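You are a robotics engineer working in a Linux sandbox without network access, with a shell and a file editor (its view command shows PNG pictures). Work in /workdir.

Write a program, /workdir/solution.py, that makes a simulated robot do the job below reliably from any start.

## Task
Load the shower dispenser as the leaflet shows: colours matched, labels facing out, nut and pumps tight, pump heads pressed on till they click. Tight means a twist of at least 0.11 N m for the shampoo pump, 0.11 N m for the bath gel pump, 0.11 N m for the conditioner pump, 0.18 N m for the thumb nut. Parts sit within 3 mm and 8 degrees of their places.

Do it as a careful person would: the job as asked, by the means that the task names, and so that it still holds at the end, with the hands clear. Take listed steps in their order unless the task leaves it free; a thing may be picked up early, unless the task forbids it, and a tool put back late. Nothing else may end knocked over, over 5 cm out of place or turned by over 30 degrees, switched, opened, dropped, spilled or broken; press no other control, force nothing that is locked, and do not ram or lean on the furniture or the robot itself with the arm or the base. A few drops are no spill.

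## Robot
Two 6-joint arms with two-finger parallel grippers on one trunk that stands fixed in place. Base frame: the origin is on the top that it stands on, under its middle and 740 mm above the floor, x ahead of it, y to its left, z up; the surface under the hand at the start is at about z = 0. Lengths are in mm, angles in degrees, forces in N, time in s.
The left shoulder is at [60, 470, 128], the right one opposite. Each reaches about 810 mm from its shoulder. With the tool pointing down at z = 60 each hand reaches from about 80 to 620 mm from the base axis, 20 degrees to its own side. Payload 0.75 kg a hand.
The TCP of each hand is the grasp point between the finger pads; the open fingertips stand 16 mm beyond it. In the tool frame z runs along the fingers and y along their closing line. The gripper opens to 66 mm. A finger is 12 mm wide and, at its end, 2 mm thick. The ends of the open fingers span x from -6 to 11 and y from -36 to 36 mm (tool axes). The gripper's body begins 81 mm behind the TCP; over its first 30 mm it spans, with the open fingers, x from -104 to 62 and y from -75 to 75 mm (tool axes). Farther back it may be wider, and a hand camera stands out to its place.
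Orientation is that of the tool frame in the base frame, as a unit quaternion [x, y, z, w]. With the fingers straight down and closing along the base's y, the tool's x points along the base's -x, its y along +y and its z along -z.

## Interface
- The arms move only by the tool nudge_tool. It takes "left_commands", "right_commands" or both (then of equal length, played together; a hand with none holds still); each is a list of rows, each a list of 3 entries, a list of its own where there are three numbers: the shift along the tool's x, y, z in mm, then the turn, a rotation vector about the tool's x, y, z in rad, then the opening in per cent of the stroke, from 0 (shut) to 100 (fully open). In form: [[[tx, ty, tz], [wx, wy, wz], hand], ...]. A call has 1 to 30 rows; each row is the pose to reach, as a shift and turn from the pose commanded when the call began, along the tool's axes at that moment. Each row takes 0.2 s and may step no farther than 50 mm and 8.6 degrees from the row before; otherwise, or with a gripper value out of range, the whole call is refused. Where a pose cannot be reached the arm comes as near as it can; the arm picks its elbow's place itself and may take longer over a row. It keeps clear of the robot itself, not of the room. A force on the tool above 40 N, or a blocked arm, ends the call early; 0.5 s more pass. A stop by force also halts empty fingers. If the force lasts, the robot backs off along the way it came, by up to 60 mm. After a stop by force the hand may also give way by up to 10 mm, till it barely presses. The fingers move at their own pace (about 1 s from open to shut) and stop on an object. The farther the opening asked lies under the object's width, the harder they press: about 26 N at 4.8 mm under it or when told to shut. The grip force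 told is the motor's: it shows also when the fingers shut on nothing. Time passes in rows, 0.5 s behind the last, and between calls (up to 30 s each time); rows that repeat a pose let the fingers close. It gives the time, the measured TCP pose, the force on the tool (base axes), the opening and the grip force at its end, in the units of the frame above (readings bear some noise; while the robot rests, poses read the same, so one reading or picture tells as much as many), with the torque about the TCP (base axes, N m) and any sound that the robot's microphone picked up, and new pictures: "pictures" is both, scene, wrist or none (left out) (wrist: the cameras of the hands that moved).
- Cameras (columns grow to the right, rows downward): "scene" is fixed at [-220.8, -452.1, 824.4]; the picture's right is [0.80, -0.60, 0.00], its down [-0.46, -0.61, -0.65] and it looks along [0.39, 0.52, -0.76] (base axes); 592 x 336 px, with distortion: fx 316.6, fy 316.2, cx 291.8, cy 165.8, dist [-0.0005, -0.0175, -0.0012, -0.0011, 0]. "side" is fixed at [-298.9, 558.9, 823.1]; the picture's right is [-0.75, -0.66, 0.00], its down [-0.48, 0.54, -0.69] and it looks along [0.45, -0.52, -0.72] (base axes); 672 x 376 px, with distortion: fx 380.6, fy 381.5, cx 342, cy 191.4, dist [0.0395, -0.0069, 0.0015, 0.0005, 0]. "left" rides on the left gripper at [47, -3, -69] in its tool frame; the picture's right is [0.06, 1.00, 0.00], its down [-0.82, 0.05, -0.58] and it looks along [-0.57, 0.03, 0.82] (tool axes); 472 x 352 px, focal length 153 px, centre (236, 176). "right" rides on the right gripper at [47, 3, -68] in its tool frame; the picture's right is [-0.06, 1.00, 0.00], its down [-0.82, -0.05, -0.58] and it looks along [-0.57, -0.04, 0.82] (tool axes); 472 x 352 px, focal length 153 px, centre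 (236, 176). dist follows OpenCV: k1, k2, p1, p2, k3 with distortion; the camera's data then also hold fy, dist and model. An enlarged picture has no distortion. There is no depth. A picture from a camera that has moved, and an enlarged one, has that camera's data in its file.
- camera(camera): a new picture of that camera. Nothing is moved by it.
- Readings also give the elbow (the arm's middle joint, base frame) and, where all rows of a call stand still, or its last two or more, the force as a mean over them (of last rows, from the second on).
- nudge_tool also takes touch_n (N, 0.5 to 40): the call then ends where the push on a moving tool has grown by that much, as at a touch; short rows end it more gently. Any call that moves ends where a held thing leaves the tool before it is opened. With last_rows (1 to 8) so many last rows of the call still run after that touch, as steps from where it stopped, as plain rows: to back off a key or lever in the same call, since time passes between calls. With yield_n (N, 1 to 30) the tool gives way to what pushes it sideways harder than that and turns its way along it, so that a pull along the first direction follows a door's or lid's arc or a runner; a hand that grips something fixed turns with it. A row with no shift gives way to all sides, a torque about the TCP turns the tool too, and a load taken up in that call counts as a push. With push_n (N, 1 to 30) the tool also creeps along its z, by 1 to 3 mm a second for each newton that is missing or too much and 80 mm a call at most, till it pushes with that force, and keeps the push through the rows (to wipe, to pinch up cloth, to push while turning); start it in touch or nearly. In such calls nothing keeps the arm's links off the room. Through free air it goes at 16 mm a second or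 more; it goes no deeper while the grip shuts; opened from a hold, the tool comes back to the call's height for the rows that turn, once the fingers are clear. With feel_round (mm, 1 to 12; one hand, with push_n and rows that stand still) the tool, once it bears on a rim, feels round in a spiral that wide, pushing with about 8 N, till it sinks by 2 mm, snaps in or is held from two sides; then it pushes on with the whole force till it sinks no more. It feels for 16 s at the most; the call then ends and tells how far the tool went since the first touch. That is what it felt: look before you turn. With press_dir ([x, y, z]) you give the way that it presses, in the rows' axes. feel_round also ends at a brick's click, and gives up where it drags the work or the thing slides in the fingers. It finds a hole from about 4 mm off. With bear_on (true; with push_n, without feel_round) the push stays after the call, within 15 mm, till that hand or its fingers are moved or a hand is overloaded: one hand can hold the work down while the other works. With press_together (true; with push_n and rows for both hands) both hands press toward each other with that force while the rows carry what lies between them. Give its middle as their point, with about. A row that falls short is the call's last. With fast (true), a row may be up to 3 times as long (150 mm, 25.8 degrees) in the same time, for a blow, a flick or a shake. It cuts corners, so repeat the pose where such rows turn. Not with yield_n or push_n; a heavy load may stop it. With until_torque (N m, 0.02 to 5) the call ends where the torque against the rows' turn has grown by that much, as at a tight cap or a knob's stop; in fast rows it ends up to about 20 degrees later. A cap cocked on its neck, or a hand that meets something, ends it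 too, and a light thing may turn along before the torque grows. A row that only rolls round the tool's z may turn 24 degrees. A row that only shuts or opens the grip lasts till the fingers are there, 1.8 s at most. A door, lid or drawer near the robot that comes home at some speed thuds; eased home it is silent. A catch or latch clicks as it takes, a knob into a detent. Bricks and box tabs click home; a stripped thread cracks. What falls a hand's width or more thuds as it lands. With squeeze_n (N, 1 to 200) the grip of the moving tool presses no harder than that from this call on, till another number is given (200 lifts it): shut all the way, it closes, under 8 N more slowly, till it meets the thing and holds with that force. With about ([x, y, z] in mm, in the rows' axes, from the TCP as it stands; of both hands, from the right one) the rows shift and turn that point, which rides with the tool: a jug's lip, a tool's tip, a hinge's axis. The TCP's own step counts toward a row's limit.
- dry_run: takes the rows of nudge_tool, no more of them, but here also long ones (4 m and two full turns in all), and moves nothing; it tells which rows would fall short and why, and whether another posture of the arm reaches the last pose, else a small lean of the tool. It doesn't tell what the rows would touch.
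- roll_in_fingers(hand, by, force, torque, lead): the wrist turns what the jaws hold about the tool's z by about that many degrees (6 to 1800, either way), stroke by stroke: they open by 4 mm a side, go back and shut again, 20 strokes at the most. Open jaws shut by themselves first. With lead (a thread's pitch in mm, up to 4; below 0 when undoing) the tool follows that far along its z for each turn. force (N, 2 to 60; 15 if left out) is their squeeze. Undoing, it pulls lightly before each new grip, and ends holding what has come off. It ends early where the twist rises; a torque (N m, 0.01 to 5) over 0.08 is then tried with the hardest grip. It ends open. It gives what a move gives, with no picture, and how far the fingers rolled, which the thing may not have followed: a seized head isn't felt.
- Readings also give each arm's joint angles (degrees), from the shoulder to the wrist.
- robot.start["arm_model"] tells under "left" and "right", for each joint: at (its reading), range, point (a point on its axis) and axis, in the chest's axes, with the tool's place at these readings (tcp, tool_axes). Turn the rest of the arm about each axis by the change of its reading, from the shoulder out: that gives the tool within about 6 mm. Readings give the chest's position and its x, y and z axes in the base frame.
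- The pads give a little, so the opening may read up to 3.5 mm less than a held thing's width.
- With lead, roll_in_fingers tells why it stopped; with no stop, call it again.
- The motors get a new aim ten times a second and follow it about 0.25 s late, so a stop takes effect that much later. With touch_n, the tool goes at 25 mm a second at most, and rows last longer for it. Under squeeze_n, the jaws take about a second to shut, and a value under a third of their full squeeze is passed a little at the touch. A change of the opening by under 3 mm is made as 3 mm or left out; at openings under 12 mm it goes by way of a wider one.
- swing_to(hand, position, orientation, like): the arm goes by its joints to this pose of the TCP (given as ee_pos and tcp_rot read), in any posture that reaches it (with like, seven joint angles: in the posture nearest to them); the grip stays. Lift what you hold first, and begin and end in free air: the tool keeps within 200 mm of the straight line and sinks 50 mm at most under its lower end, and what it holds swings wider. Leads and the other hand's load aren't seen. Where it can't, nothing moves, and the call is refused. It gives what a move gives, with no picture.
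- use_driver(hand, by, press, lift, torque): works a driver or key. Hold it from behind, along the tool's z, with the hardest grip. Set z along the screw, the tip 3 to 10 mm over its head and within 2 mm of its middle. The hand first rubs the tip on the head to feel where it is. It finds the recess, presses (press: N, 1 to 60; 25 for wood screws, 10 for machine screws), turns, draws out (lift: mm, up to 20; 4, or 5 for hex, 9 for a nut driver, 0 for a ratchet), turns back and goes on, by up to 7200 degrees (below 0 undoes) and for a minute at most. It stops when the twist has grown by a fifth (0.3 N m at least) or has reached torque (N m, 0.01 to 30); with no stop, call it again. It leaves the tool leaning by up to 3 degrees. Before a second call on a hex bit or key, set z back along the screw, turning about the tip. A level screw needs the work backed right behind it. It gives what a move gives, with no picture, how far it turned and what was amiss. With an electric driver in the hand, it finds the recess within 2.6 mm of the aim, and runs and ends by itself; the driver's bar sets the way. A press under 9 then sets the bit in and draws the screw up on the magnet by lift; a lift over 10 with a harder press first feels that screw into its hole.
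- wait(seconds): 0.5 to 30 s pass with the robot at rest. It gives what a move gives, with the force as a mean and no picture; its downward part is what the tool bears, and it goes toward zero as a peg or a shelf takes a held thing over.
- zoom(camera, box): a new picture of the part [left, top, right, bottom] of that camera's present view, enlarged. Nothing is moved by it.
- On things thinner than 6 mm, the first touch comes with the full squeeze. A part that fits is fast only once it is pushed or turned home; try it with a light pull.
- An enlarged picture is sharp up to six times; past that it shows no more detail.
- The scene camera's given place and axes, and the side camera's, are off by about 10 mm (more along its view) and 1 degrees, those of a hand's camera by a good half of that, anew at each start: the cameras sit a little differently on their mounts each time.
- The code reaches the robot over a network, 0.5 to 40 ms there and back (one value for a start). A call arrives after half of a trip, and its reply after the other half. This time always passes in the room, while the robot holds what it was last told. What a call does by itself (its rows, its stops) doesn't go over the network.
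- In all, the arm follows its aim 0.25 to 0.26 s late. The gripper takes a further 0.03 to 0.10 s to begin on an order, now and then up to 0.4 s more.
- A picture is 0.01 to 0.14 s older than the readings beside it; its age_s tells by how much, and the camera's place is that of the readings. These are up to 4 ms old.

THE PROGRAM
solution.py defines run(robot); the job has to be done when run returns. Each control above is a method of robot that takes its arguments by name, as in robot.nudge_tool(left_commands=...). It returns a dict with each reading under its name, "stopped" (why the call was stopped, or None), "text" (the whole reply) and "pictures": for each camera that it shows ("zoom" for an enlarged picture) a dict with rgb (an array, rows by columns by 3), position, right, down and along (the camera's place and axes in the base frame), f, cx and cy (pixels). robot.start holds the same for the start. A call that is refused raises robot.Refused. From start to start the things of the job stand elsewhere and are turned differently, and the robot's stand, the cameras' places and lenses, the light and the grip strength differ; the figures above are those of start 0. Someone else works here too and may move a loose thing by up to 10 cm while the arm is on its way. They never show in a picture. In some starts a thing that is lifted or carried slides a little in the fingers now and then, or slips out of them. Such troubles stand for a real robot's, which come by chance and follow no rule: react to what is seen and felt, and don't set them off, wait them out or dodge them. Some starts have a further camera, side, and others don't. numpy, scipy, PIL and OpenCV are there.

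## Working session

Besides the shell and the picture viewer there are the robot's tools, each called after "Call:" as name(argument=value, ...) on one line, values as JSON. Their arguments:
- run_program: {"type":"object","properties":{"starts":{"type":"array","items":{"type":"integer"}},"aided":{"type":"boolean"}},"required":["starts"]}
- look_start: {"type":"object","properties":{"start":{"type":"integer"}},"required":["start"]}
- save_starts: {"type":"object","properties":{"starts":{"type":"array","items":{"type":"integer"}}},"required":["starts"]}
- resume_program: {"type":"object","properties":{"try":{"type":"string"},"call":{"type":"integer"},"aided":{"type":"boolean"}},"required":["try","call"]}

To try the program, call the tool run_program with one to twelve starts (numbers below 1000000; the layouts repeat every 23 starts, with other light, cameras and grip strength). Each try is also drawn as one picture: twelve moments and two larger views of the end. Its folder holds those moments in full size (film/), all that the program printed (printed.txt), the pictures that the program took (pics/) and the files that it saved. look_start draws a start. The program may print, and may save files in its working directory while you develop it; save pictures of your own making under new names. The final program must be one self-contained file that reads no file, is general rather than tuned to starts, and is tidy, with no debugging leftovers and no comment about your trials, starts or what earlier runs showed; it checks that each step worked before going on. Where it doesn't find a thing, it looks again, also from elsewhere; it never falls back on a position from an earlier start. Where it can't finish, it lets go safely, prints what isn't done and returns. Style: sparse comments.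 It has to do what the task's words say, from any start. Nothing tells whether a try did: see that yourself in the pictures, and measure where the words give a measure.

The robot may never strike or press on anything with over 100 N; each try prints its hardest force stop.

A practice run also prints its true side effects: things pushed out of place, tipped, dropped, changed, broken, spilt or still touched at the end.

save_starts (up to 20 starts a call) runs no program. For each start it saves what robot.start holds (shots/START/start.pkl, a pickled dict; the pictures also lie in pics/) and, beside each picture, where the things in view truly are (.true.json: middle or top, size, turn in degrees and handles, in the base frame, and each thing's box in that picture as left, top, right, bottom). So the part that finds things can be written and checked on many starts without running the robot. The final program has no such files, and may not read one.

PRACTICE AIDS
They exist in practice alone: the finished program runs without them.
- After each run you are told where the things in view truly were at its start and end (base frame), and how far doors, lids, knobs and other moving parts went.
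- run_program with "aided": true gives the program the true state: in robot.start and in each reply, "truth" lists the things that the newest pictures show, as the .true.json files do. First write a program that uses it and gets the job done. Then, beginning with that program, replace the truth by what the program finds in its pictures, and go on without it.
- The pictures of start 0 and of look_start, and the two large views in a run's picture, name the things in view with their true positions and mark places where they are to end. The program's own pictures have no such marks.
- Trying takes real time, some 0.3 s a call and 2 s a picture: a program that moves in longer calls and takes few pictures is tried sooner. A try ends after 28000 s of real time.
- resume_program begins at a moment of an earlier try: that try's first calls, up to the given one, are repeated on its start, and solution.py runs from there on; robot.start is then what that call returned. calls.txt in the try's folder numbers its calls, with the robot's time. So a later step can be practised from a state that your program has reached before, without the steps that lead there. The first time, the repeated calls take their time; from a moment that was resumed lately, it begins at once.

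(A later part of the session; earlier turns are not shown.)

View /workdir/runs/004_start1/film.png

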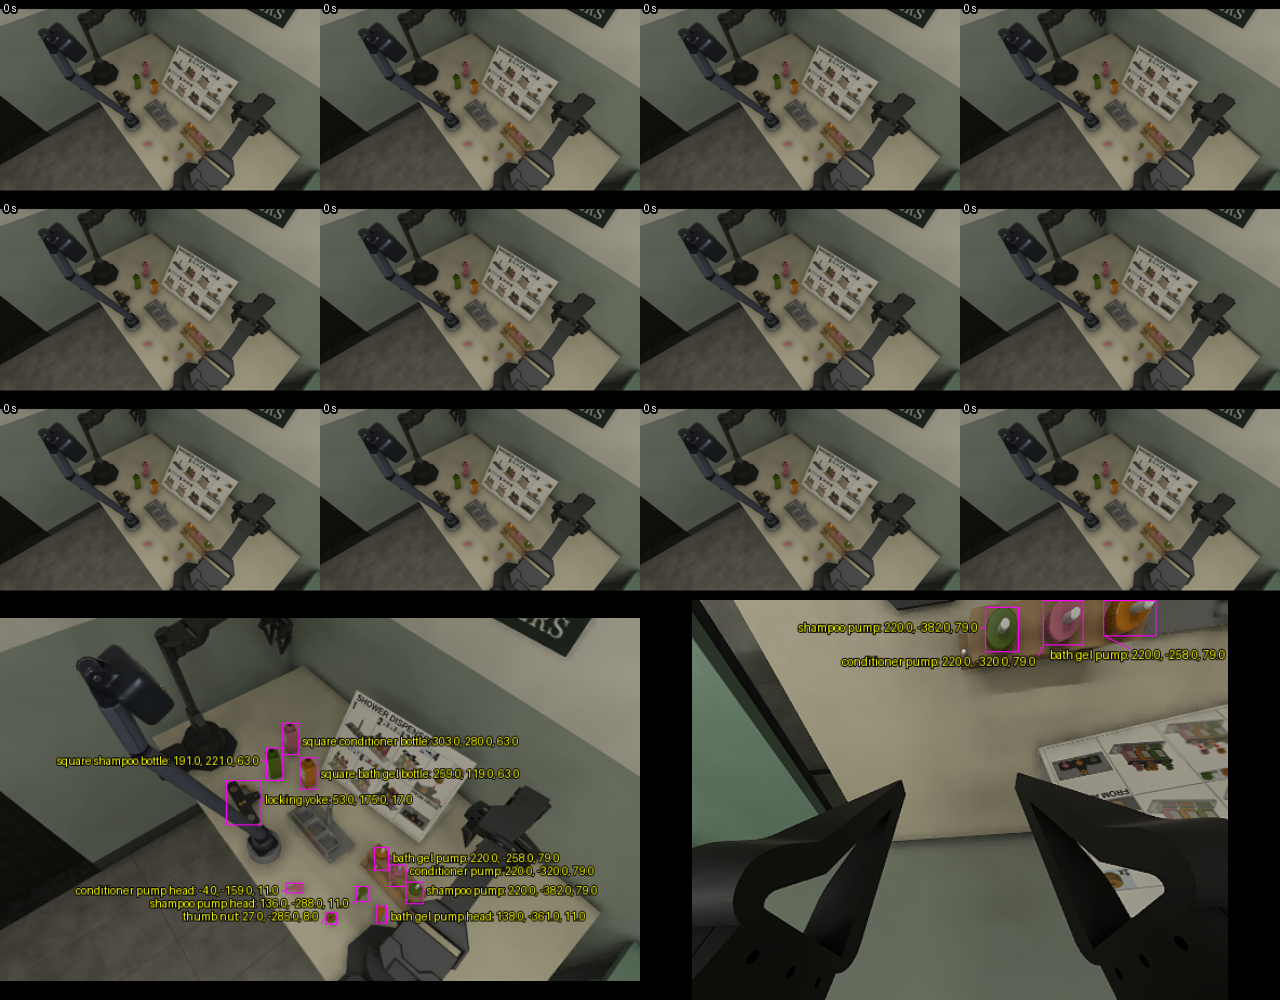

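```bash
cd /workdir; python3 - <<'E'
import json,glob
names=set()
for f in glob.glob('shots/*/pics/*.true.json'):
    d=json.load(open(f))
    for k in d: names.add('key:'+k)
    for t in d['things']:
        names.add(t['name']); 
        for k in t: names.add('f:'+k)
print(names)
for s in range(23):
    t=json.load(open(f'/workdir/shots/{s}/pics/000_scene.true.json'))['things']
    print(s,[x for x in t if 'yoke' in x['name']])
E
```

```text
{'key:things', 'f:yaw', 'f:foot_top_z', 'f:box', 'conditioner pump', 'f:name', 'square shampoo bottle', 'f:tilt', 'conditioner pump head', 'thumb nut', 'shampoo pump', 'locking yoke', 'f:size', 'square conditioner bottle', 'shampoo pump head', 'square bath gel bottle', 'leaflet', 'key:time_s', 'f:centre', 'bath gel pump head', 'bath gel pump'}
0 [{'name': 'locking yoke', 'centre': [20.0, 231.0, 3.0], 'size': [176.0, 84.0, 5.0], 'yaw': -62.0, 'tilt': 0, 'foot_top_z': [0.0, 5.0], 'box': [194, 157, 245, 180]}]
1 [{'name': 'locking yoke', 'centre': [53.0, 175.0, 17.0], 'size': [176.0, 84.0, 5.0], 'yaw': -95.0, 'tilt': 9, 'foot_top_z': [0.0, 35.0], 'box': [209, 150, 241, 191]}]
2 [{'name': 'locking yoke', 'centre': [5.0, 183.0, 13.0], 'size': [176.0, 84.0, 5.0], 'yaw': -99.0, 'tilt': 14, 'foot_top_z': [0.0, 26.0], 'box': [193, 172, 228, 217]}]
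3 [{'name': 'locking yoke', 'centre': [50.0, 251.0, 16.0], 'size': [176.0, 84.0, 5.0], 'yaw': -84.0, 'tilt': 8, 'foot_top_z': [0.0, 32.0], 'box': [283, 244, 332, 307]}]
4 [{'name': 'locking yoke', 'centre': [63.0, 221.0, 17.0], 'size': [176.0, 84.0, 5.0], 'yaw': -64.0, 'tilt': 0, 'foot_top_z': [14.0, 19.0], 'box': [216, 239, 262, 306]}]
5 [{'name': 'locking yoke', 'centre': [62.0, 183.0, 3.0], 'size': [176.0, 84.0, 5.0], 'yaw': -88.0, 'tilt': 0, 'foot_top_z': [0.0, 5.0], 'box': [228, 226, 284, 269]}]
6 [{'name': 'locking yoke', 'centre': [25.0, 191.0, 3.0], 'size': [176.0, 84.0, 5.0], 'yaw': -63.0, 'tilt': 0, 'foot_top_z': [0.0, 5.0], 'box': [185, 176, 233, 203]}]
7 [{'name': 'locking yoke', 'centre': [-6.0, 184.0, 11.0], 'size': [176.0, 84.0, 5.0], 'yaw': -94.0, 'tilt': 12, 'foot_top_z': [0.0, 22.0], 'box': [157, 196, 208, 238]}]
8 [{'name': 'locking yoke', 'centre': [36.0, 170.0, 17.0], 'size': [176.0, 84.0, 5.0], 'yaw': -92.0, 'tilt': 9, 'foot_top_z': [-1.0, 34.0], 'box': [198, 172, 243, 215]}]
9 [{'name': 'locking yoke', 'centre': [106.0, 265.0, 13.0], 'size': [176.0, 84.0, 5.0], 'yaw': -89.0, 'tilt': 14, 'foot_top_z': [0.0, 26.0], 'box': [198, 142, 248, 168]}]
10 [{'name': 'locking yoke', 'centre': [231.0, -340.0, 17.0], 'size': [176.0, 84.0, 5.0], 'yaw': 82.0, 'tilt': 0, 'foot_top_z': [14.0, 19.0], 'box': [189, 244, 259, 294]}]
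11 [{'name': 'locking yoke', 'centre': [77.0, 168.0, 16.0], 'size': [176.0, 84.0, 5.0], 'yaw': -92.0, 'tilt': 9, 'foot_top_z': [0.0, 31.0], 'box': [247, 242, 314, 288]}]
12 [{'name': 'locking yoke', 'centre': [50.0, 246.0, 18.0], 'size': [176.0, 84.0, 5.0], 'yaw': -75.0, 'tilt': 11, 'foot_top_z': [-1.0, 37.0], 'box': [172, 171, 215, 195]}]
13 [{'name': 'locking yoke', 'centre': [55.0, 218.0, 17.0], 'size': [176.0, 84.0, 5.0], 'yaw': -82.0, 'tilt': 0, 'foot_top_z': [14.0, 19.0], 'box': [212, 233, 261, 290]}]
14 [{'name': 'locking yoke', 'centre': [60.0, 182.0, 17.0], 'size': [176.0, 84.0, 5.0], 'yaw': -91.0, 'tilt': 0, 'foot_top_z': [14.0, 19.0], 'box': [199, 239, 256, 295]}]
15 [{'name': 'locking yoke', 'centre': [78.0, 170.0, 16.0], 'size': [176.0, 84.0, 5.0], 'yaw': -89.0, 'tilt': 9, 'foot_top_z': [0.0, 32.0], 'box': [208, 192, 270, 231]}]
16 [{'name': 'locking yoke', 'centre': [104.0, 207.0, 13.0], 'size': [176.0, 84.0, 5.0], 'yaw': -92.0, 'tilt': 14, 'foot_top_z': [0.0, 26.0], 'box': [202, 130, 245, 172]}]
17 [{'name': 'locking yoke', 'centre': [7.0, 172.0, 13.0], 'size': [176.0, 84.0, 5.0], 'yaw': -79.0, 'tilt': 15, 'foot_top_z': [0.0, 26.0], 'box': [226, 209, 271, 243]}]
18 [{'name': 'locking yoke', 'centre': [134.0, 179.0, 3.0], 'size': [176.0, 84.0, 5.0], 'yaw': -89.0, 'tilt': 0, 'foot_top_z': [0.0, 5.0], 'box': [236, 242, 295, 296]}]
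19 [{'name': 'locking yoke', 'centre': [-20.0, 211.0, 3.0], 'size': [176.0, 84.0, 5.0], 'yaw': -90.0, 'tilt': 0, 'foot_top_z': [0.0, 5.0], 'box': [248, 247, 299, 303]}]
20 [{'name': 'locking yoke', 'centre': [108.0, 167.0, 11.0], 'size': [176.0, 84.0, 5.0], 'yaw': -93.0, 'tilt': 12, 'foot_top_z': [-9.0, 32.0], 'box': [235, 247, 302, 289]}]
21 [{'name': 'locking yoke', 'centre': [13.0, 192.0, 3.0], 'size': [176.0, 84.0, 5.0], 'yaw': -71.0, 'tilt': 0, 'foot_top_z': [0.0, 5.0], 'box': [206, 174, 252, 206]}]
22 [{'name': 'locking yoke', 'centre': [17.0, 247.0, 19.0], 'size': [176.0, 84.0, 5.0], 'yaw': -71.0, 'tilt': 23, 'foot_top_z': [0.0, 37.0], 'box': [161, 189, 239, 228]}]
```

```bash
cd /workdir; cat > solution.py <<'E'
import numpy as np, cv2, pickle, os, time
from scipy.spatial.transform import Rotation as Rot
def run(robot):
    print(os.getcwd(), os.listdir('.'), os.cpu_count())
    r=robot.start
    def show(r,tag,t0):
        print(tag,'%.1fs'%(time.time()-t0),r['time_s'],r['stopped'],r['left_ee_pos'],np.round((Rot.from_quat(r['left_tcp_rot'])*Rot.from_quat([0,1,0,0])).as_rotvec(degrees=True),2),r['left_ft_force'],r['left_torque'],r['left_opening'],r['left_joint angles'])
    show(r,'start',time.time())
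    def mv(d,w=(0,0,0),n=1,hold=0,g=100,**k):
        t0=time.time()
        rows=[[[float(x)*(i+1)/n for x in d],[float(x)*(i+1)/n for x in w],g] for i in range(n)]
        rows+=[rows[-1]]*hold
        r=robot.nudge_tool(left_commands=rows,**k)
        show(r,str((d,w,n,hold)),t0)
        return r
    r=mv((0,0,0)); print(r['text']); print({k:v for k,v in r.items() if k not in('text','pictures')}); print(list(r['pictures']))
    mv((0,0,0),hold=3)
    mv((100,-200,0),n=10)
    mv((0,0,0),hold=3)
    t0=time.time(); r=robot.wait(seconds=3); show(r,'wait',t0)
    for i in range(8): mv((0,1,0))
    for i in range(8): mv((0,-1,0))
    for i in range(8): mv((1,0,0))
    for i in range(8): mv((-1,0,0))
    for i in range(8): mv((0,0,1))
    for i in range(8): mv((0,0,-1))
    for i in range(6): mv((0,0,0),(0.01,0,0))
    for i in range(6): mv((0,0,0),(-0.01,0,0))
    for i in range(6): mv((0,0,0),(0,0.01,0))
    for i in range(6): mv((0,0,0),(0,-0.01,0))
    for i in range(6): mv((0,0,0),(0,0,0.01))
    for i in range(6): mv((0,0,0),(0,0,-0.01))
    mv((0,200,0),n=10)
    mv((0,-200,0),n=10)
    mv((0,200,0),n=30)
    mv((0,-200,0),n=30)
    t0=time.time(); r=robot.camera(camera='left'); print(time.time()-t0,r['text'],list(r))
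    t0=time.time(); r=robot.zoom(camera='left',box=[0,0,472,176]); print(time.time()-t0,r['text'],r['pictures']['zoom']['rgb'].shape)
    t0=time.time(); r=robot.zoom(camera='left',box=[136,0,336,200]); print(time.time()-t0,r['text'],r['pictures']['zoom']['rgb'].shape)
    t0=time.time(); r=robot.zoom(camera='left',box=[160.5,100.25,320,200]); print(time.time()-t0,r['text'],{k:(v.shape if k=='rgb' else v) for k,v in r['pictures']['zoom'].items()})
    r=robot.dry_run(left_commands=[[[0,-400,0],[0,0,0],100]]); print(r)
E
```

```text
(no output)
```

Call:
run_program(starts=[0])

```text
start 0: the program ran to its end; ended at 89 s after 98 calls; force stops 0; side effects: none; picture: runs/006_start0/film.png
truly, at the start (base frame, mm): square shampoo bottle middle [197.0, 319.0, 63.0], turned -106.0 degrees; square bath gel bottle middle [268.0, 210.0, 63.0], turned -94.0 degrees; square conditioner bottle middle [291.0, 431.0, 63.0], turned -105.0 degrees; locking yoke middle [20.0, 231.0, 3.0], turned -62.0 degrees; thumb nut middle [153.0, -97.0, 8.0], turned -104.0 degrees; shampoo pump middle [220.0, -282.0, 79.0], turned -90.0 degrees; bath gel pump middle [220.0, -158.0, 79.0], turned -90.0 degrees; conditioner pump middle [220.0, -220.0, 79.0], turned -90.0 degrees; shampoo pump head middle [29.0, -199.0, 11.0], turned -122.0 degrees; bath gel pump head middle [-16.0, -275.0, 11.0], turned -129.0 degrees; conditioner pump head middle [137.0, -191.0, 11.0], turned -110.0 degrees; leaflet middle [464.0, 78.0, 133.0], turned -88.0 degrees
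truly, at the end (base frame, mm): square shampoo bottle middle [197.0, 319.0, 63.0], turned -106.0 degrees; square bath gel bottle middle [268.0, 210.0, 63.0], turned -94.0 degrees; square conditioner bottle middle [291.0, 431.0, 63.0], turned -105.0 degrees; locking yoke middle [20.0, 231.0, 3.0], turned -62.0 degrees; thumb nut middle [153.0, -97.0, 8.0], turned -104.0 degrees; shampoo pump middle [220.0, -282.0, 79.0], turned -90.0 degrees; bath gel pump middle [220.0, -158.0, 79.0], turned -90.0 degrees; conditioner pump middle [220.0, -220.0, 79.0], turned -90.0 degrees; shampoo pump head middle [29.0, -199.0, 11.0], turned -122.0 degrees; bath gel pump head middle [-16.0, -275.0, 11.0], turned -129.0 degrees; conditioner pump head middle [137.0, -191.0, 11.0], turned -110.0 degrees; leaflet middle [464.0, 78.0, 133.0], turned -88.0 degrees
0, 0, 0), (0, 0, -0.01), 1, 0) 0.3s 68.4 None [196.5, -9.0, 261.4] [ 1.6  -0.23 -2.75] [2.4, -8.5, 3.8] [0.17, 0.15, -0.04] 65.9 [74.3, 40.3, 0.0, 21.2, -0.7, 119.9, 71.2]
((0, 0, 0), (0, 0, -0.01), 1, 0) 0.6s 69.1 None [197.3, -10.6, 256.6] [ 1.83 -0.11 -2.29] [5.3, -18.1, 7.1] [0.22, 0.14, -0.07] 65.9 [74.3, 40.2, 0.0, 22.4, -0.7, 119.1, 71.6]
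((0, 0, 0), (0, 0, -0.01), 1, 0) 0.5s 69.8 None [196.6, -8.6, 261.6] [ 1.72 -0.23 -1.49] [1.7, -4.0, 2.0] [0.09, 0.14, -0.05] 65.9 [74.3, 40.3, 0.0, 21.3, -0.7, 120.0, 72.5]
((0, 0, 0), (0, 0, -0.01), 1, 0) 0.4s 70.6 None [196.8, -9.4, 260.8] [ 1.6  -0.23 -1.15] [4.0, -13.4, 6.8] [0.27, 0.19, -0.09] 65.9 [74.4, 40.3, 0.0, 21.5, -0.7, 119.7, 72.8]
((0, 0, 0), (0, 0, -0.01), 1, 0) 0.3s 71.3 None [197.1, -9.5, 256.3] [ 2.06 -0.23 -0.34] [5.0, -15.7, 7.4] [0.15, 0.13, -0.07] 65.9 [74.4, 39.7, 0.0, 23.6, -0.7, 118.6, 73.7]
((0, 200, 0), (0, 0, 0), 10, 0) 1.2s 73.8 None [196.3, 189.5, 267.6] [ 0.92 -0.46 -0.  ] [3.9, -7.9, 6.8] [0.03, 0.0, 0.05] 65.9 [64.6, -8.2, 0.0, 91.8, -0.7, 97.1, 64.4]
((0, -200, 0), (0, 0, 0), 10, 0) 1.3s 76.3 None [195.4, -6.3, 267.7] [ 0.92 -0.46 -0.34] [-3.5, 13.3, -7.0] [-0.14, 0.03, -0.02] 65.9 [74.4, 38.6, 0.0, 23.2, -0.7, 119.0, 73.7]
((0, 200, 0), (0, 0, 0), 30, 0) 2.8s 82.8 None [197.1, 190.8, 266.8] [ 1.15 -0.34 -0.11] [2.7, -8.8, 4.9] [0.16, 0.07, 0.03] 65.9 [64.3, -8.3, 0.0, 91.9, -0.7, 97.2, 64.1]
((0, -200, 0), (0, 0, 0), 30, 0) 3.7s 89.4 None [197.4, -6.0, 267.4] [ 0.92 -0.46 -0.23] [-3.6, 14.3, -7.9] [-0.23, -0.01, -0.05] 65.9 [74.2, 38.5, 0.0, 23.4, -0.8, 118.9, 73.5]
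0.49370718002319336 taken ['stopped', 'text', 'taken', 'pictures']
0.259411096572876 1.00 times; it has an f, cx and cy of its own (352, 472, 3)
0.27198076248168945 1.76 times; it has an f, cx and cy of its own (352, 472, 3)
0.2656266689300537 2.96 times; it has an f, cx and cy of its own {'position': array([150.4,  -9.8, 335.6]), 'right': array([-0.0566,  0.9983,  0.0146]), 'down': array([0.8116, 0.0375, 0.5831]), 'along': array([ 0.5816,  0.0447, -0.8122]), 'f': 451.5, 'cx': 223.4, 'cy': 252.6, 'age_s': 0.028, 'rgb': (352, 472, 3)}
{'stopped': None, 'text': 'left hand would fall short: row 1 (row 1: joint 5 at its end (1 is at the shoulder); short by 396.0 mm and 0.0 degrees; no clear posture reaches the last pose from here)', 'left hand would fall short': 'row 1 (row 1: joint 5 at its end (1 is at the shoulder); short by 396.0 mm and 0.0 degrees; no clear posture reaches the last pose from here)', 'pictures': {}}
```

```bash
cd /workdir; cut -c1-260 runs/006_start0/printed.txt | head -120
```

```text
/workdir/runs/006_start0 ['.link', 'solution.py', 'printed.txt', 'pics'] 2
start 0.0s 0.0 None [297.6, 191.0, 268.7] [ 0.69  0.46 -0.23] [-0.7, 0.1, 1.0] [-0.01, -0.02, 0.01] 65.9 [49.6, 2.5, 0.0, 79.2, -0.1, 99.2, 49.4]
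((0, 0, 0), (0, 0, 0), 1, 0) 0.5s 0.7 None [297.9, 191.0, 268.7] [ 0.69  0.34 -0.23] [-1.1, 0.7, -1.5] [-0.15, 0.0, -0.02] 65.9 [49.6, 2.5, 0.0, 79.1, -0.1, 99.2, 49.4]
time_s: 0.7
left_ee_pos: [297.9, 191.0, 268.7]
left_tcp_rot: [0.002, 1.0, 0.006, -0.003]
left_ft_force: [-1.1, 0.7, -1.5]
left_mean force: [-0.57, 1.12, -1.1]
left_torque: [-0.15, 0.0, -0.02]
left_opening: 65.9
left_gripper_force: 0.0
left_joint angles: [49.6, 2.5, 0.0, 79.1, -0.1, 99.2, 49.4]
left_elbow: [106.9, 415.1, 425.0]
right_ee_pos: [329.0, -126.4, 268.0]
right_tcp_rot: [-0.003, 1.0, -0.007, -0.005]
right_ft_force: [-2.1, -3.1, -3.1]
right_mean force: [-1.54, -2.15, -2.28]
right_torque: [0.19, -0.18, 0.0]
right_opening: 65.9
right_gripper_force: 0.0
right_joint angles: [51.9, 17.9, 0.0, 58.1, 0.0, 105.1, 51.6]
right_elbow: [152.1, -353.1, 395.0]
left joints allow a turn about the tool's z of: [220.0, -120.0]
chest position: [-0.0, 0.0, 128.0]
chest axes: [[1.0, 0.0, 0.0], [0.0, 1.0, 0.0], [0.0, 0.0, 1.0]]
{'stopped': None, 'time_s': 0.7, 'left_ee_pos': [297.9, 191.0, 268.7], 'left_tcp_rot': [0.002, 1.0, 0.006, -0.003], 'left_ft_force': [-1.1, 0.7, -1.5], 'left_mean force': [-0.57, 1.12, -1.1], 'left_torque': [-0.15, 0.0, -0.02], 'left_opening': 65.9, 'left_grip
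[]
((0, 0, 0), (0, 0, 0), 1, 3) 0.7s 2.1 None [297.8, 191.0, 268.8] [ 0.69  0.34 -0.23] [-1.0, 0.8, -1.6] [-0.13, 0.05, -0.06] 65.9 [49.6, 2.5, 0.0, 79.1, -0.1, 99.2, 49.4]
((100, -200, 0), (0, 0, 0), 10, 0) 1.1s 4.7 None [197.2, -7.8, 267.1] [ 1.03  0.11 -0.34] [-3.4, 11.4, -6.3] [-0.2, 0.01, -0.07] 65.9 [74.1, 40.8, 0.0, 19.1, -0.2, 121.1, 73.5]
((0, 0, 0), (0, 0, 0), 1, 3) 0.5s 6.0 None [197.3, -8.1, 266.9] [ 1.03  0.11 -0.34] [-3.0, 10.9, -5.7] [-0.25, 0.04, -0.05] 65.9 [74.1, 41.3, 0.0, 18.2, -0.2, 121.5, 73.5]
wait 1.7s 9.5 None [197.4, -8.2, 267.0] [ 1.03  0.11 -0.34] [-2.2, 8.3, -3.4] [-0.21, 0.03, -0.08] 65.9 [74.1, 41.3, 0.0, 18.1, -0.2, 121.6, 73.5]
((0, 1, 0), (0, 0, 0), 1, 0) 0.4s 10.2 None [197.5, -8.5, 264.4] [ 1.26  0.11 -0.34] [-0.6, 5.1, -2.8] [-0.23, 0.0, -0.07] 65.9 [74.1, 41.3, 0.0, 18.7, -0.2, 121.3, 73.5]
((0, 1, 0), (0, 0, 0), 1, 0) 0.4s 11.0 None [197.8, -9.5, 258.0] [ 1.95  0.34 -0.46] [4.2, -16.2, 6.0] [0.24, 0.16, -0.03] 65.9 [74.1, 41.2, 0.0, 20.4, -0.2, 120.5, 73.5]
((0, 1, 0), (0, 0, 0), 1, 0) 0.4s 11.7 None [197.8, -9.5, 257.9] [ 1.95  0.34 -0.46] [4.6, -16.5, 5.5] [0.2, 0.12, -0.07] 65.9 [74.1, 41.1, 0.0, 20.5, -0.2, 120.4, 73.5]
((0, 1, 0), (0, 0, 0), 1, 0) 0.6s 12.4 None [197.7, -9.3, 256.9] [ 2.18  0.34 -0.46] [4.3, -18.7, 6.6] [0.23, 0.13, -0.03] 65.9 [74.1, 40.9, 0.0, 21.2, -0.2, 120.2, 73.5]
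((0, 1, 0), (0, 0, 0), 1, 0) 0.5s 13.1 None [197.2, -7.6, 257.7] [ 2.18  0.46 -0.34] [7.4, -19.7, 8.1] [0.22, 0.11, -0.07] 65.9 [74.1, 39.6, 0.0, 23.5, -0.2, 119.1, 73.6]
((0, 1, 0), (0, 0, 0), 1, 0) 0.4s 13.8 None [197.1, -6.9, 256.9] [ 2.18  0.46 -0.34] [6.1, -21.0, 8.8] [0.25, 0.14, -0.02] 65.9 [74.1, 39.0, 0.0, 24.8, -0.2, 118.4, 73.6]
((0, 1, 0), (0, 0, 0), 1, 0) 0.3s 14.6 None [196.6, -5.9, 257.8] [ 2.18  0.46 -0.34] [6.1, -21.2, 8.3] [0.2, 0.14, -0.03] 65.9 [74.1, 38.4, 0.0, 25.8, -0.2, 118.0, 73.6]
((0, 1, 0), (0, 0, 0), 1, 0) 0.4s 15.3 None [196.5, -5.5, 257.6] [ 2.18  0.46 -0.34] [5.1, -21.9, 9.6] [0.22, 0.09, -0.02] 65.9 [74.1, 38.0, 0.0, 26.4, -0.2, 117.7, 73.6]
((0, -1, 0), (0, 0, 0), 1, 0) 0.4s 16.2 None [196.7, -5.3, 259.4] [ 1.95  0.34 -0.34] [-2.6, 5.8, -6.8] [-0.27, -0.01, -0.06] 65.9 [74.1, 38.1, 0.0, 25.9, -0.2, 118.0, 73.6]
((0, -1, 0), (0, 0, 0), 1, 0) 0.3s 16.9 None [196.7, -5.3, 260.4] [ 1.83  0.34 -0.34] [-2.4, 6.3, -6.1] [-0.24, 0.0, -0.08] 65.9 [74.1, 38.1, 0.0, 25.7, -0.2, 118.0, 73.6]
((0, -1, 0), (0, 0, 0), 1, 0) 0.5s 17.6 None [196.7, -5.3, 260.5] [ 1.83  0.34 -0.34] [-1.7, 5.4, -4.6] [-0.03, 0.06, -0.04] 65.9 [74.1, 38.1, 0.0, 25.7, -0.2, 118.1, 73.6]
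((0, -1, 0), (0, 0, 0), 1, 0) 0.4s 18.4 None [196.5, -5.2, 266.4] [ 1.03 -0.   -0.34] [-5.0, 15.5, -9.1] [-0.25, 0.0, -0.07] 65.9 [74.1, 38.1, 0.0, 24.3, -0.2, 118.6, 73.6]
((0, -1, 0), (0, 0, 0), 1, 0) 0.4s 19.1 None [196.7, -5.7, 266.9] [ 1.15 -0.   -0.34] [-4.3, 16.1, -8.3] [-0.26, 0.03, -0.06] 65.9 [74.1, 38.8, 0.0, 22.8, -0.3, 119.4, 73.6]
((0, -1, 0), (0, 0, 0), 1, 0) 0.3s 19.8 None [197.0, -6.8, 266.9] [ 1.15 -0.   -0.34] [-3.0, 14.4, -7.8] [-0.26, 0.0, -0.06] 65.9 [74.1, 39.7, 0.0, 21.2, -0.3, 120.1, 73.6]
((0, -1, 0), (0, 0, 0), 1, 0) 0.5s 20.5 None [197.2, -8.2, 268.3] [ 1.03 -0.   -0.34] [-3.0, 8.8, -3.8] [-0.29, 0.0, -0.07] 65.9 [74.1, 42.1, 0.0, 16.3, -0.3, 122.5, 73.6]
((0, -1, 0), (0, 0, 0), 1, 0) 0.5s 21.2 None [197.1, -8.7, 267.9] [ 1.03 -0.   -0.23] [-2.3, 6.7, -2.7] [-0.24, 0.02, -0.08] 65.9 [74.1, 43.1, 0.0, 14.4, -0.3, 123.5, 73.7]
((1, 0, 0), (0, 0, 0), 1, 0) 0.4s 22.0 None [197.4, -8.8, 267.9] [ 1.03 -0.   -0.23] [-1.2, 5.9, -2.2] [-0.26, 0.02, -0.04] 65.9 [74.1, 43.1, 0.0, 14.4, -0.3, 123.5, 73.7]
((1, 0, 0), (0, 0, 0), 1, 0) 0.7s 22.7 None [196.3, -8.9, 268.1] [ 1.03 -0.   -0.34] [-1.1, 5.7, -2.1] [-0.27, -0.05, -0.04] 65.9 [74.2, 43.1, 0.0, 14.3, -0.3, 123.6, 73.8]
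((1, 0, 0), (0, 0, 0), 1, 0) 0.5s 23.5 None [196.0, -11.7, 256.2] [ 2.18  0.46 -0.23] [3.8, -12.2, 2.5] [0.18, 0.0, 0.01] 65.9 [74.3, 42.5, 0.0, 18.2, -0.2, 121.5, 73.9]
((1, 0, 0), (0, 0, 0), 1, 0) 0.5s 24.2 None [195.0, -9.4, 267.9] [ 0.92 -0.   -0.23] [-2.0, 8.0, -2.8] [-0.2, -0.19, 0.07] 65.9 [74.3, 42.2, 0.0, 16.2, -0.2, 122.5, 74.0]
((1, 0, 0), (0, 0, 0), 1, 0) 0.3s 25.0 None [195.3, -10.5, 263.8] [ 1.15  0.11 -0.23] [2.6, -6.5, 3.5] [0.3, -0.04, -0.01] 65.9 [74.4, 42.2, 0.0, 17.0, -0.2, 122.0, 74.1]
((1, 0, 0), (0, 0, 0), 1, 0) 0.5s 25.8 None [193.5, -10.2, 264.9] [ 1.15  0.11 -0.23] [-0.3, 7.3, -2.8] [-0.19, -0.15, 0.03] 65.9 [74.5, 42.2, 0.0, 16.8, -0.2, 122.2, 74.2]
((1, 0, 0), (0, 0, 0), 1, 0) 0.4s 26.5 None [192.6, -11.8, 259.0] [ 1.95  0.34 -0.23] [3.1, -13.0, 3.8] [0.23, -0.04, 0.02] 65.9 [74.7, 42.2, 0.0, 18.3, -0.2, 121.5, 74.3]
((1, 0, 0), (0, 0, 0), 1, 0) 0.4s 27.2 None [192.6, -11.7, 259.0] [ 1.95  0.34 -0.23] [5.1, -12.4, 4.2] [0.25, 0.0, 0.0] 65.9 [74.7, 42.1, 0.0, 18.3, -0.2, 121.5, 74.3]
((-1, 0, 0), (0, 0, 0), 1, 0) 0.6s 27.9 None [192.8, -12.6, 255.9] [ 2.06  0.34 -0.23] [4.1, -15.5, 6.4] [0.23, 0.0, 0.05] 65.9 [74.7, 42.0, 0.0, 19.2, -0.2, 120.9, 74.3]
((-1, 0, 0), (0, 0, 0), 1, 0) 0.4s 28.7 None [192.8, -12.6, 256.1] [ 2.06  0.34 -0.23] [2.1, -8.6, 1.4] [0.06, -0.1, 0.03] 65.9 [74.7, 42.0, 0.0, 19.2, -0.2, 120.9, 74.3]
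((-1, 0, 0), (0, 0, 0), 1, 0) 0.5s 29.5 None [192.2, -10.0, 268.2] [ 0.92  0.11 -0.23] [-0.4, 1.7, 1.1] [0.16, -0.06, 0.04] 65.9 [74.7, 42.4, 0.0, 15.7, -0.2, 122.8, 74.3]
((-1, 0, 0), (0, 0, 0), 1, 0) 0.3s 30.4 None [192.7, -12.3, 259.7] [ 1.72  0.34 -0.23] [2.7, -9.6, 3.0] [0.23, -0.02, 0.06] 65.9 [74.7, 42.3, 0.0, 17.7, -0.2, 121.6, 74.3]
((-1, 0, 0), (0, 0, 0), 1, 0) 0.4s 31.1 None [192.7, -10.4, 267.8] [ 0.92 -0.   -0.11] [-2.7, 7.6, -2.3] [-0.2, -0.1, 0.05] 65.9 [74.6, 42.4, 0.0, 15.8, -0.2, 122.7, 74.3]
((-1, 0, 0), (0, 0, 0), 1, 0) 0.3s 31.8 None [194.0, -9.9, 267.9] [ 0.92  0.11 -0.11] [-0.3, 2.7, 0.6] [0.14, -0.04, 0.02] 65.9 [74.5, 42.5, 0.0, 15.6, -0.2, 122.8, 74.2]
((-1, 0, 0), (0, 0, 0), 1, 0) 0.3s 32.6 None [194.9, -9.8, 267.9] [ 0.92  0.11 -0.11] [-0.3, 0.8, 1.2] [0.23, 0.04, 0.08] 65.9 [74.3, 42.5, 0.0, 15.6, -0.2, 122.8, 74.1]
((-1, 0, 0), (0, 0, 0), 1, 0) 0.6s 33.3 None [196.7, -11.3, 257.8] [ 1.95  0.34 -0.11] [3.9, -12.1, 5.0] [0.26, 0.0, 0.07] 65.9 [74.2, 42.4, 0.0, 18.0, -0.2, 121.5, 74.0]
((0, 0, 1), (0, 0, 0), 1, 0) 0.4s 34.2 None [197.1, -10.6, 260.6] [ 1.6   0.23 -0.11] [-0.4, 3.5, -4.2] [-0.12, -0.1, 0.03] 65.9 [74.1, 42.5, 0.0, 17.3, -0.2, 121.9, 73.9]
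((0, 0, 1), (0, 0, 0), 1, 0) 0.4s 34.9 None [197.6, -11.8, 256.5] [ 1.95  0.46 -0.11] [3.1, -13.7, 3.6] [0.24, -0.03, 0.05] 65.9 [74.1, 42.4, 0.0, 18.4, -0.1, 121.2, 73.9]
((0, 0, 1), (0, 0, 0), 1, 0) 0.5s 35.6 None [197.7, -11.9, 256.3] [ 1.95  0.46 -0.11] [2.8, -14.2, 4.7] [0.24, 0.02, 0.05] 65.9 [74.1, 42.4, 0.0, 18.4, -0.1, 121.2, 73.9]
((0, 0, 1), (0, 0, 0), 1, 0) 0.4s 36.4 None [197.7, -13.0, 253.5] [ 2.06  0.34 -0.11] [4.5, -15.7, 5.6] [0.25, -0.01, 0.06] 65.9 [74.1, 42.1, 0.0, 19.5, -0.1, 120.4, 73.9]
((0, 0, 1), (0, 0, 0), 1, 0) 0.3s 37.1 None [197.6, -12.4, 252.3] [ 2.06  0.34 -0.11] [5.7, -19.7, 7.9] [0.27, -0.01, 0.08] 65.9 [74.1, 41.1, 0.0, 21.7, -0.1, 119.3, 73.9]
((0, 0, 1), (0, 0, 0), 1, 0) 0.4s 37.8 None [197.8, -12.3, 251.4] [ 2.06  0.34 -0.11] [5.4, -19.2, 7.7] [0.23, 0.0, 0.01] 65.9 [74.1, 40.6, 0.0, 23.0, -0.1, 118.6, 73.9]
((0, 0, 1), (0, 0, 0), 1, 0) 0.7s 38.5 None [197.6, -12.2, 250.6] [ 2.06  0.46 -0.11] [5.0, -17.8, 6.2] [0.21, 0.03, 0.03] 65.9 [74.1, 40.1, 0.0, 24.0, -0.1, 118.0, 73.9]
((0, 0, 1), (0, 0, 0), 1, 0) 0.5s 39.2 None [197.7, -12.4, 250.7] [ 2.06  0.46 -0.11] [2.7, -13.4, 4.7] [0.26, -0.01, -0.01] 65.9 [74.1, 40.1, 0.0, 24.0, -0.1, 117.9, 73.9]
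((0, 0, -1), (0, 0, 0), 1, 0) 0.5s 40.0 None [197.7, -12.4, 250.9] [ 1.83  0.46 -0.11] [2.9, -6.2, -0.1] [-0.07, -0.09, 0.01] 65.9 [74.1, 40.1, 0.0, 23.9, -0.1, 117.9, 73.9]
((0, 0, -1), (0, 0, 0), 1, 0) 0.4s 40.7 None [197.6, -11.4, 253.7] [ 1.83  0.34 -0.11] [-2.0, 6.4, -7.3] [-0.18, -0.14, 0.01] 65.9 [74.1, 40.1, 0.0, 23.2, -0.1, 118.5, 73.9]
((0, 0, -1), (0, 0, 0), 1, 0) 0.5s 41.4 None [197.3, -10.4, 259.3] [ 1.26  0.23 -0.11] [-3.3, 9.6, -6.0] [-0.2, -0.15, 0.05] 65.9 [74.1, 40.2, 0.0, 22.0, -0.1, 119.2, 73.9]
((0, 0, -1), (0, 0, 0), 1, 0) 0.4s 42.2 None [197.1, -10.6, 258.1] [ 1.38  0.23 -0.11] [2.4, -6.8, 3.2] [0.06, -0.06, 0.02] 65.9 [74.1, 40.1, 0.0, 22.3, -0.1, 119.0, 73.9]
((0, 0, -1), (0, 0, 0), 1, 0) 0.3s 43.0 None [196.9, -9.2, 263.1] [ 1.15  0.23 -0.11] [-4.1, 12.3, -6.8] [-0.23, -0.14, 0.04] 65.9 [74.1, 40.3, 0.0, 21.0, -0.1, 119.9, 73.9]
((0, 0, -1), (0, 0, 0), 1, 0) 0.7s 43.7 None [196.9, -9.7, 264.7] [ 0.92  0.11 -0.11] [-3.3, 12.1, -6.5] [-0.21, -0.11, 0.02] 65.9 [74.1, 41.0, 0.0, 19.1, -0.1, 120.8, 73.9]
((0, 0, -1), (0, 0, 0), 1, 0) 0.5s 44.4 None [196.9, -9.3, 267.2] [ 0.92  0.11 -0.11] [-1.6, 7.7, -3.0] [-0.23, -0.11, 0.02] 65.9 [74.1, 42.7, 0.0, 15.3, -0.1, 122.9, 73.9]
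((0, 0, -1), (0, 0, 0), 1, 0) 0.3s 45.1 None [196.9, -9.3, 267.3] [ 0.92  0.11 -0.11] [-1.9, 6.7, -2.0] [-0.21, -0.13, 0.07] 65.9 [74.1, 42.8, 0.0, 15.2, -0.1, 123.0, 73.9]
((0, 0, 0), (0.01, 0, 0), 1, 0) 0.3s 45.8 None [196.9, -10.7, 266.1] [ 0.8   0.23 -0.23] [-0.2, 0.9, -0.5] [0.04, -0.05, 0.03] 65.9 [74.1, 42.8, 0.0, 15.4, 0.0, 122.6, 73.9]
((0, 0, 0), (0.01, 0, 0), 1, 0) 0.5s 46.7 None [196.9, -12.6, 257.5] [ 0.8   0.23 -0.23] [5.5, -19.2, 8.1] [0.23, -0.02, 0.07] 65.9 [74.1, 39.9, 0.0, 22.9, 0.2, 118.1, 73.9]
((0, 0, 0), (0.01, 0, 0), 1, 0) 0.3s 47.4 None [196.7, -12.1, 257.8] [ 0.57  0.34 -0.23] [6.0, -20.6, 8.2] [0.2, 0.06, 0.01] 65.9 [74.1, 38.7, 0.0, 25.1, 0.2, 116.8, 73.9]
((0, 0, 0), (0.01, 0, 0), 1, 0) 0.3s 48.1 None [196.1, -12.7, 258.0] [-0.11  0.34 -0.23] [5.9, -22.1, 9.7] [0.25, -0.01, 0.05] 65.9 [74.1, 37.9, 0.0, 26.6, 0.5, 115.6, 73.9]
((0, 0, 0), (0.01, 0, 0), 1, 0) 0.5s 48.8 None [196.4, -12.6, 258.1] [-0.69  0.46 -0.34] [6.6, -22.3, 9.1] [0.25, -0.02, 0.04] 65.9 [73.9, 36.6, 0.0, 28.8, 0.7, 114.0, 73.9]
((0, 0, 0), (0.01, 0, 0), 1, 0) 0.4s 49.5 None [197.1, -12.4, 257.6] [-1.26  0.46 -0.23] [6.9, -22.3, 9.3] [0.22, -0.01, 0.02] 65.9 [73.8, 35.5, 0.0, 31.0, 1.0, 112.4, 73.9]
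((0, 0, 0), (-0.01, 0, 0), 1, 0) 0.4s 50.3 None [196.9, -11.2, 258.5] [-1.15  0.57 -0.23] [-1.5, 6.4, -6.4] [-0.25, 0.01, -0.01] 65.9 [73.8, 35.5, 0.0, 30.9, 1.0, 112.8, 73.9]
((0, 0, 0), (-0.01, 0, 0), 1, 0) 0.3s 51.0 None [197.4, -9.1, 267.4] [-1.38  0.11 -0.11] [-4.4, 17.8, -9.7] [-0.26, 0.03, -0.07] 65.9 [73.8, 35.7, 0.0, 28.6, 0.6, 114.4, 73.9]
((0, 0, 0), (-0.01, 0, 0), 1, 0) 0.5s 51.7 None [197.8, -8.6, 267.2] [-0.69  0.23 -0.  ] [-5.2, 17.0, -10.0] [-0.21, 0.05, -0.04] 65.9 [73.8, 36.8, 0.0, 26.6, 0.4, 115.9, 73.9]
((0, 0, 0), (-0.01, 0, 0), 1, 0) 0.4s 52.4 None [198.2, -9.1, 266.9] [-0.    0.23 -0.  ] [-4.0, 15.0, -7.7] [-0.21, 0.04, -0.06] 65.9 [73.8, 38.7, 0.0, 23.1, 0.3, 118.2, 73.9]
((0, 0, 0), (-0.01, 0, 0), 1, 0) 0.4s 53.1 None [198.3, -8.8, 267.8] [-0.11  0.23 -0.  ] [-4.6, 14.8, -7.7] [-0.24, -0.01, -0.08] 65.9 [73.8, 38.9, 0.0, 22.7, 0.3, 118.5, 73.9]
((0, 0, 0), (-0.01, 0, 0), 1, 0) 0.7s 53.9 None [198.2, -9.2, 267.5] [ 0.57  0.23 -0.  ] [-2.0, 10.9, -5.2] [-0.26, 0.03, -0.06] 65.9 [73.9, 41.3, 0.0, 18.1, 0.1, 121.3, 73.9]
((0, 0, 0), (0, 0.01, 0), 1, 0) 0.5s 54.6 None [198.1, -9.1, 267.3] [ 0.92  0.34 -0.  ] [-2.2, 7.3, -2.8] [-0.2, -0.17, 0.03] 65.9 [73.9, 42.7, 0.0, 15.4, 0.1, 122.9, 73.9]
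((0, 0, 0), (0, 0.01, 0), 1, 0) 0.4s 55.3 None [196.3, -8.9, 266.9] [ 1.03  1.03 -0.34] [-0.8, 4.9, -0.3] [-0.11, -0.1, 0.07] 65.9 [73.8, 43.5, 0.0, 13.9, 0.8, 123.9, 73.9]
((0, 0, 0), (0, 0.01, 0), 1, 0) 0.5s 56.1 None [195.5, -9.8, 265.4] [ 1.03  1.49 -0.34] [0.2, -0.4, 0.3] [0.06, -0.07, 0.06] 65.9 [73.7, 43.6, 0.0, 14.0, 1.4, 123.8, 74.1]
((0, 0, 0), (0, 0.01, 0), 1, 0) 0.5s 56.9 None [195.7, -9.6, 263.9] [ 1.15  2.06 -0.23] [1.6, -3.7, 1.2] [0.29, -0.04, 0.02] 65.9 [73.5, 43.7, 0.0, 14.1, 2.1, 123.9, 74.3]
((0, 0, 0), (0, 0.01, 0), 1, 0) 0.4s 57.6 None [194.6, -7.6, 267.5] [ 0.92  2.52 -0.57] [-2.5, 4.7, -1.2] [-0.22, -0.16, 0.05] 65.9 [73.4, 43.7, 0.0, 13.4, 2.8, 124.6, 74.3]
((0, 0, 0), (0, 0.01, 0), 1, 0) 0.3s 58.3 None [194.5, -7.7, 267.6] [ 0.92  2.64 -0.46] [-2.0, 3.8, -1.2] [-0.23, -0.15, 0.06] 65.9 [73.3, 43.7, 0.0, 13.3, 2.9, 124.6, 74.3]
((0, 0, 0), (0, -0.01, 0), 1, 0) 0.6s 59.0 None [195.3, -8.5, 265.7] [ 1.03  2.64 -0.34] [0.3, -0.6, 1.4] [0.22, 0.12, -0.08] 65.9 [73.3, 44.0, 0.0, 13.2, 2.8, 124.5, 74.4]
((0, 0, 0), (0, -0.01, 0), 1, 0) 0.4s 59.7 None [197.4, -11.1, 256.0] [ 1.95  2.52 -0.11] [4.7, -11.4, 1.6] [0.2, 0.19, -0.04] 65.9 [73.3, 43.7, 0.0, 15.9, 2.2, 122.9, 74.2]
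((0, 0, 0), (0, -0.01, 0), 1, 0) 0.5s 60.5 None [197.1, -10.7, 256.6] [ 1.83  1.72 -0.  ] [4.4, -14.5, 5.7] [0.15, 0.09, -0.02] 65.9 [73.6, 41.7, 0.0, 19.6, 1.4, 120.9, 74.2]
((0, 0, 0), (0, -0.01, 0), 1, 0) 0.4s 61.2 None [198.1, -10.7, 255.4] [1.83 1.37 0.23] [4.5, -18.4, 5.7] [0.23, 0.15, -0.07] 65.9 [73.7, 41.3, 0.0, 20.6, 1.0, 120.2, 74.2]
((0, 0, 0), (0, -0.01, 0), 1, 0) 0.3s 61.9 None [196.6, -10.9, 255.6] [ 2.06  0.46 -0.11] [5.6, -17.6, 6.5] [0.22, 0.15, -0.02] 65.9 [74.2, 41.1, 0.0, 21.0, -0.2, 120.0, 74.0]
((0, 0, 0), (0, -0.01, 0), 1, 0) 0.5s 62.6 None [197.3, -10.8, 255.7] [ 2.18  0.11 -0.  ] [2.0, -7.2, -0.7] [-0.15, 0.06, -0.03] 65.9 [74.3, 41.1, 0.0, 21.0, -0.5, 120.0, 73.9]
((0, 0, 0), (0, 0, 0.01), 1, 0) 0.5s 63.4 None [197.4, -10.8, 256.1] [ 1.95 -0.11 -0.34] [4.9, -19.4, 7.3] [0.2, 0.08, 0.02] 65.9 [74.3, 40.3, 0.0, 22.4, -0.6, 119.1, 73.7]
((0, 0, 0), (0, 0, 0.01), 1, 0) 0.7s 64.1 None [196.9, -9.1, 264.4] [ 1.15 -0.34 -1.26] [2.3, -5.7, 3.9] [0.23, 0.18, -0.03] 65.9 [74.3, 40.4, 0.0, 20.4, -0.6, 120.2, 72.8]
((0, 0, 0), (0, 0, 0.01), 1, 0) 0.4s 64.8 None [197.4, -10.5, 258.5] [ 1.6  -0.11 -1.37] [4.5, -14.9, 5.8] [0.17, 0.15, -0.05] 65.9 [74.3, 40.3, 0.0, 21.9, -0.6, 119.3, 72.5]
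((0, 0, 0), (0, 0, 0.01), 1, 0) 0.3s 65.5 None [197.2, -10.1, 257.1] [ 1.95 -0.   -2.41] [0.5, -0.9, -3.0] [-0.23, 0.05, -0.06] 65.9 [74.3, 40.3, 0.0, 22.2, -0.7, 119.3, 71.5]
((0, 0, 0), (0, 0, 0.01), 1, 0) 0.3s 66.2 None [197.1, -10.0, 257.3] [ 1.95 -0.   -2.41] [-0.2, -0.4, -3.4] [-0.23, -0.01, -0.04] 65.9 [74.3, 40.3, 0.0, 22.1, -0.7, 119.4, 71.5]
((0, 0, 0), (0, 0, 0.01), 1, 0) 0.3s 67.0 None [196.8, -8.8, 261.0] [ 1.72 -0.11 -3.21] [1.4, -7.3, 3.0] [0.14, 0.14, -0.03] 65.9 [74.3, 40.3, 0.0, 21.3, -0.7, 119.9, 70.7]
((0, 0, 0), (0, 0, -0.01), 1, 0) 0.4s 67.7 None [196.8, -8.8, 261.1] [ 1.72 -0.11 -3.33] [-1.0, 4.8, -4.7] [-0.15, 0.07, -0.05] 65.9 [74.3, 40.4, 0.0, 21.2, -0.7, 120.0, 70.6]
((0, 0, 0), (0, 0, -0.01), 1, 0) 0.3s 68.4 None [196.5, -9.0, 261.4] [ 1.6  -0.23 -2.75] [2.4, -8.5, 3.8] [0.17, 0.15, -0.04] 65.9 [74.3, 40.3, 0.0, 21.2, -0.7, 119.9, 71.2]
((0, 0, 0), (0, 0, -0.01), 1, 0) 0.6s 69.1 None [197.3, -10.6, 256.6] [ 1.83 -0.11 -2.29] [5.3, -18.1, 7.1] [0.22, 0.14, -0.07] 65.9 [74.3, 40.2, 0.0, 22.4, -0.7, 119.1, 71.6]
((0, 0, 0), (0, 0, -0.01), 1, 0) 0.5s 69.8 None [196.6, -8.6, 261.6] [ 1.72 -0.23 -1.49] [1.7, -4.0, 2.0] [0.09, 0.14, -0.05] 65.9 [74.3, 40.3, 0.0, 21.3, -0.7, 120.0, 72.5]
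((0, 0, 0), (0, 0, -0.01), 1, 0) 0.4s 70.6 None [196.8, -9.4, 260.8] [ 1.6  -0.23 -1.15] [4.0, -13.4, 6.8] [0.27, 0.19, -0.09] 65.9 [74.4, 40.3, 0.0, 21.5, -0.7, 119.7, 72.8]
((0, 0, 0), (0, 0, -0.01), 1, 0) 0.3s 71.3 None [197.1, -9.5, 256.3] [ 2.06 -0.23 -0.34] [5.0, -15.7, 7.4] [0.15, 0.13, -0.07] 65.9 [74.4, 39.7, 0.0, 23.6, -0.7, 118.6, 73.7]
((0, 200, 0), (0, 0, 0), 10, 0) 1.2s 73.8 None [196.3, 189.5, 267.6] [ 0.92 -0.46 -0.  ] [3.9, -7.9, 6.8] [0.03, 0.0, 0.05] 65.9 [64.6, -8.2, 0.0, 91.8, -0.7, 97.1, 64.4]
((0, -200, 0), (0, 0, 0), 10, 0) 1.3s 76.3 None [195.4, -6.3, 267.7] [ 0.92 -0.46 -0.34] [-3.5, 13.3, -7.0] [-0.14, 0.03, -0.02] 65.9 [74.4, 38.6, 0.0, 23.2, -0.7, 119.0, 73.7]
((0, 200, 0), (0, 0, 0), 30, 0) 2.8s 82.8 None [197.1, 190.8, 266.8] [ 1.15 -0.34 -0.11] [2.7, -8.8, 4.9] [0.16, 0.07, 0.03] 65.9 [64.3, -8.3, 0.0, 91.9, -0.7, 97.2, 64.1]
((0, -200, 0), (0, 0, 0), 30, 0) 3.7s 89.4 None [197.4, -6.0, 267.4] [ 0.92 -0.46 -0.23] [-3.6, 14.3, -7.9] [-0.23, -0.01, -0.05] 65.9 [74.2, 38.5, 0.0, 23.4, -0.8, 118.9, 73.5]
0.49370718002319336 taken ['stopped', 'text', 'taken', 'pictures']
```

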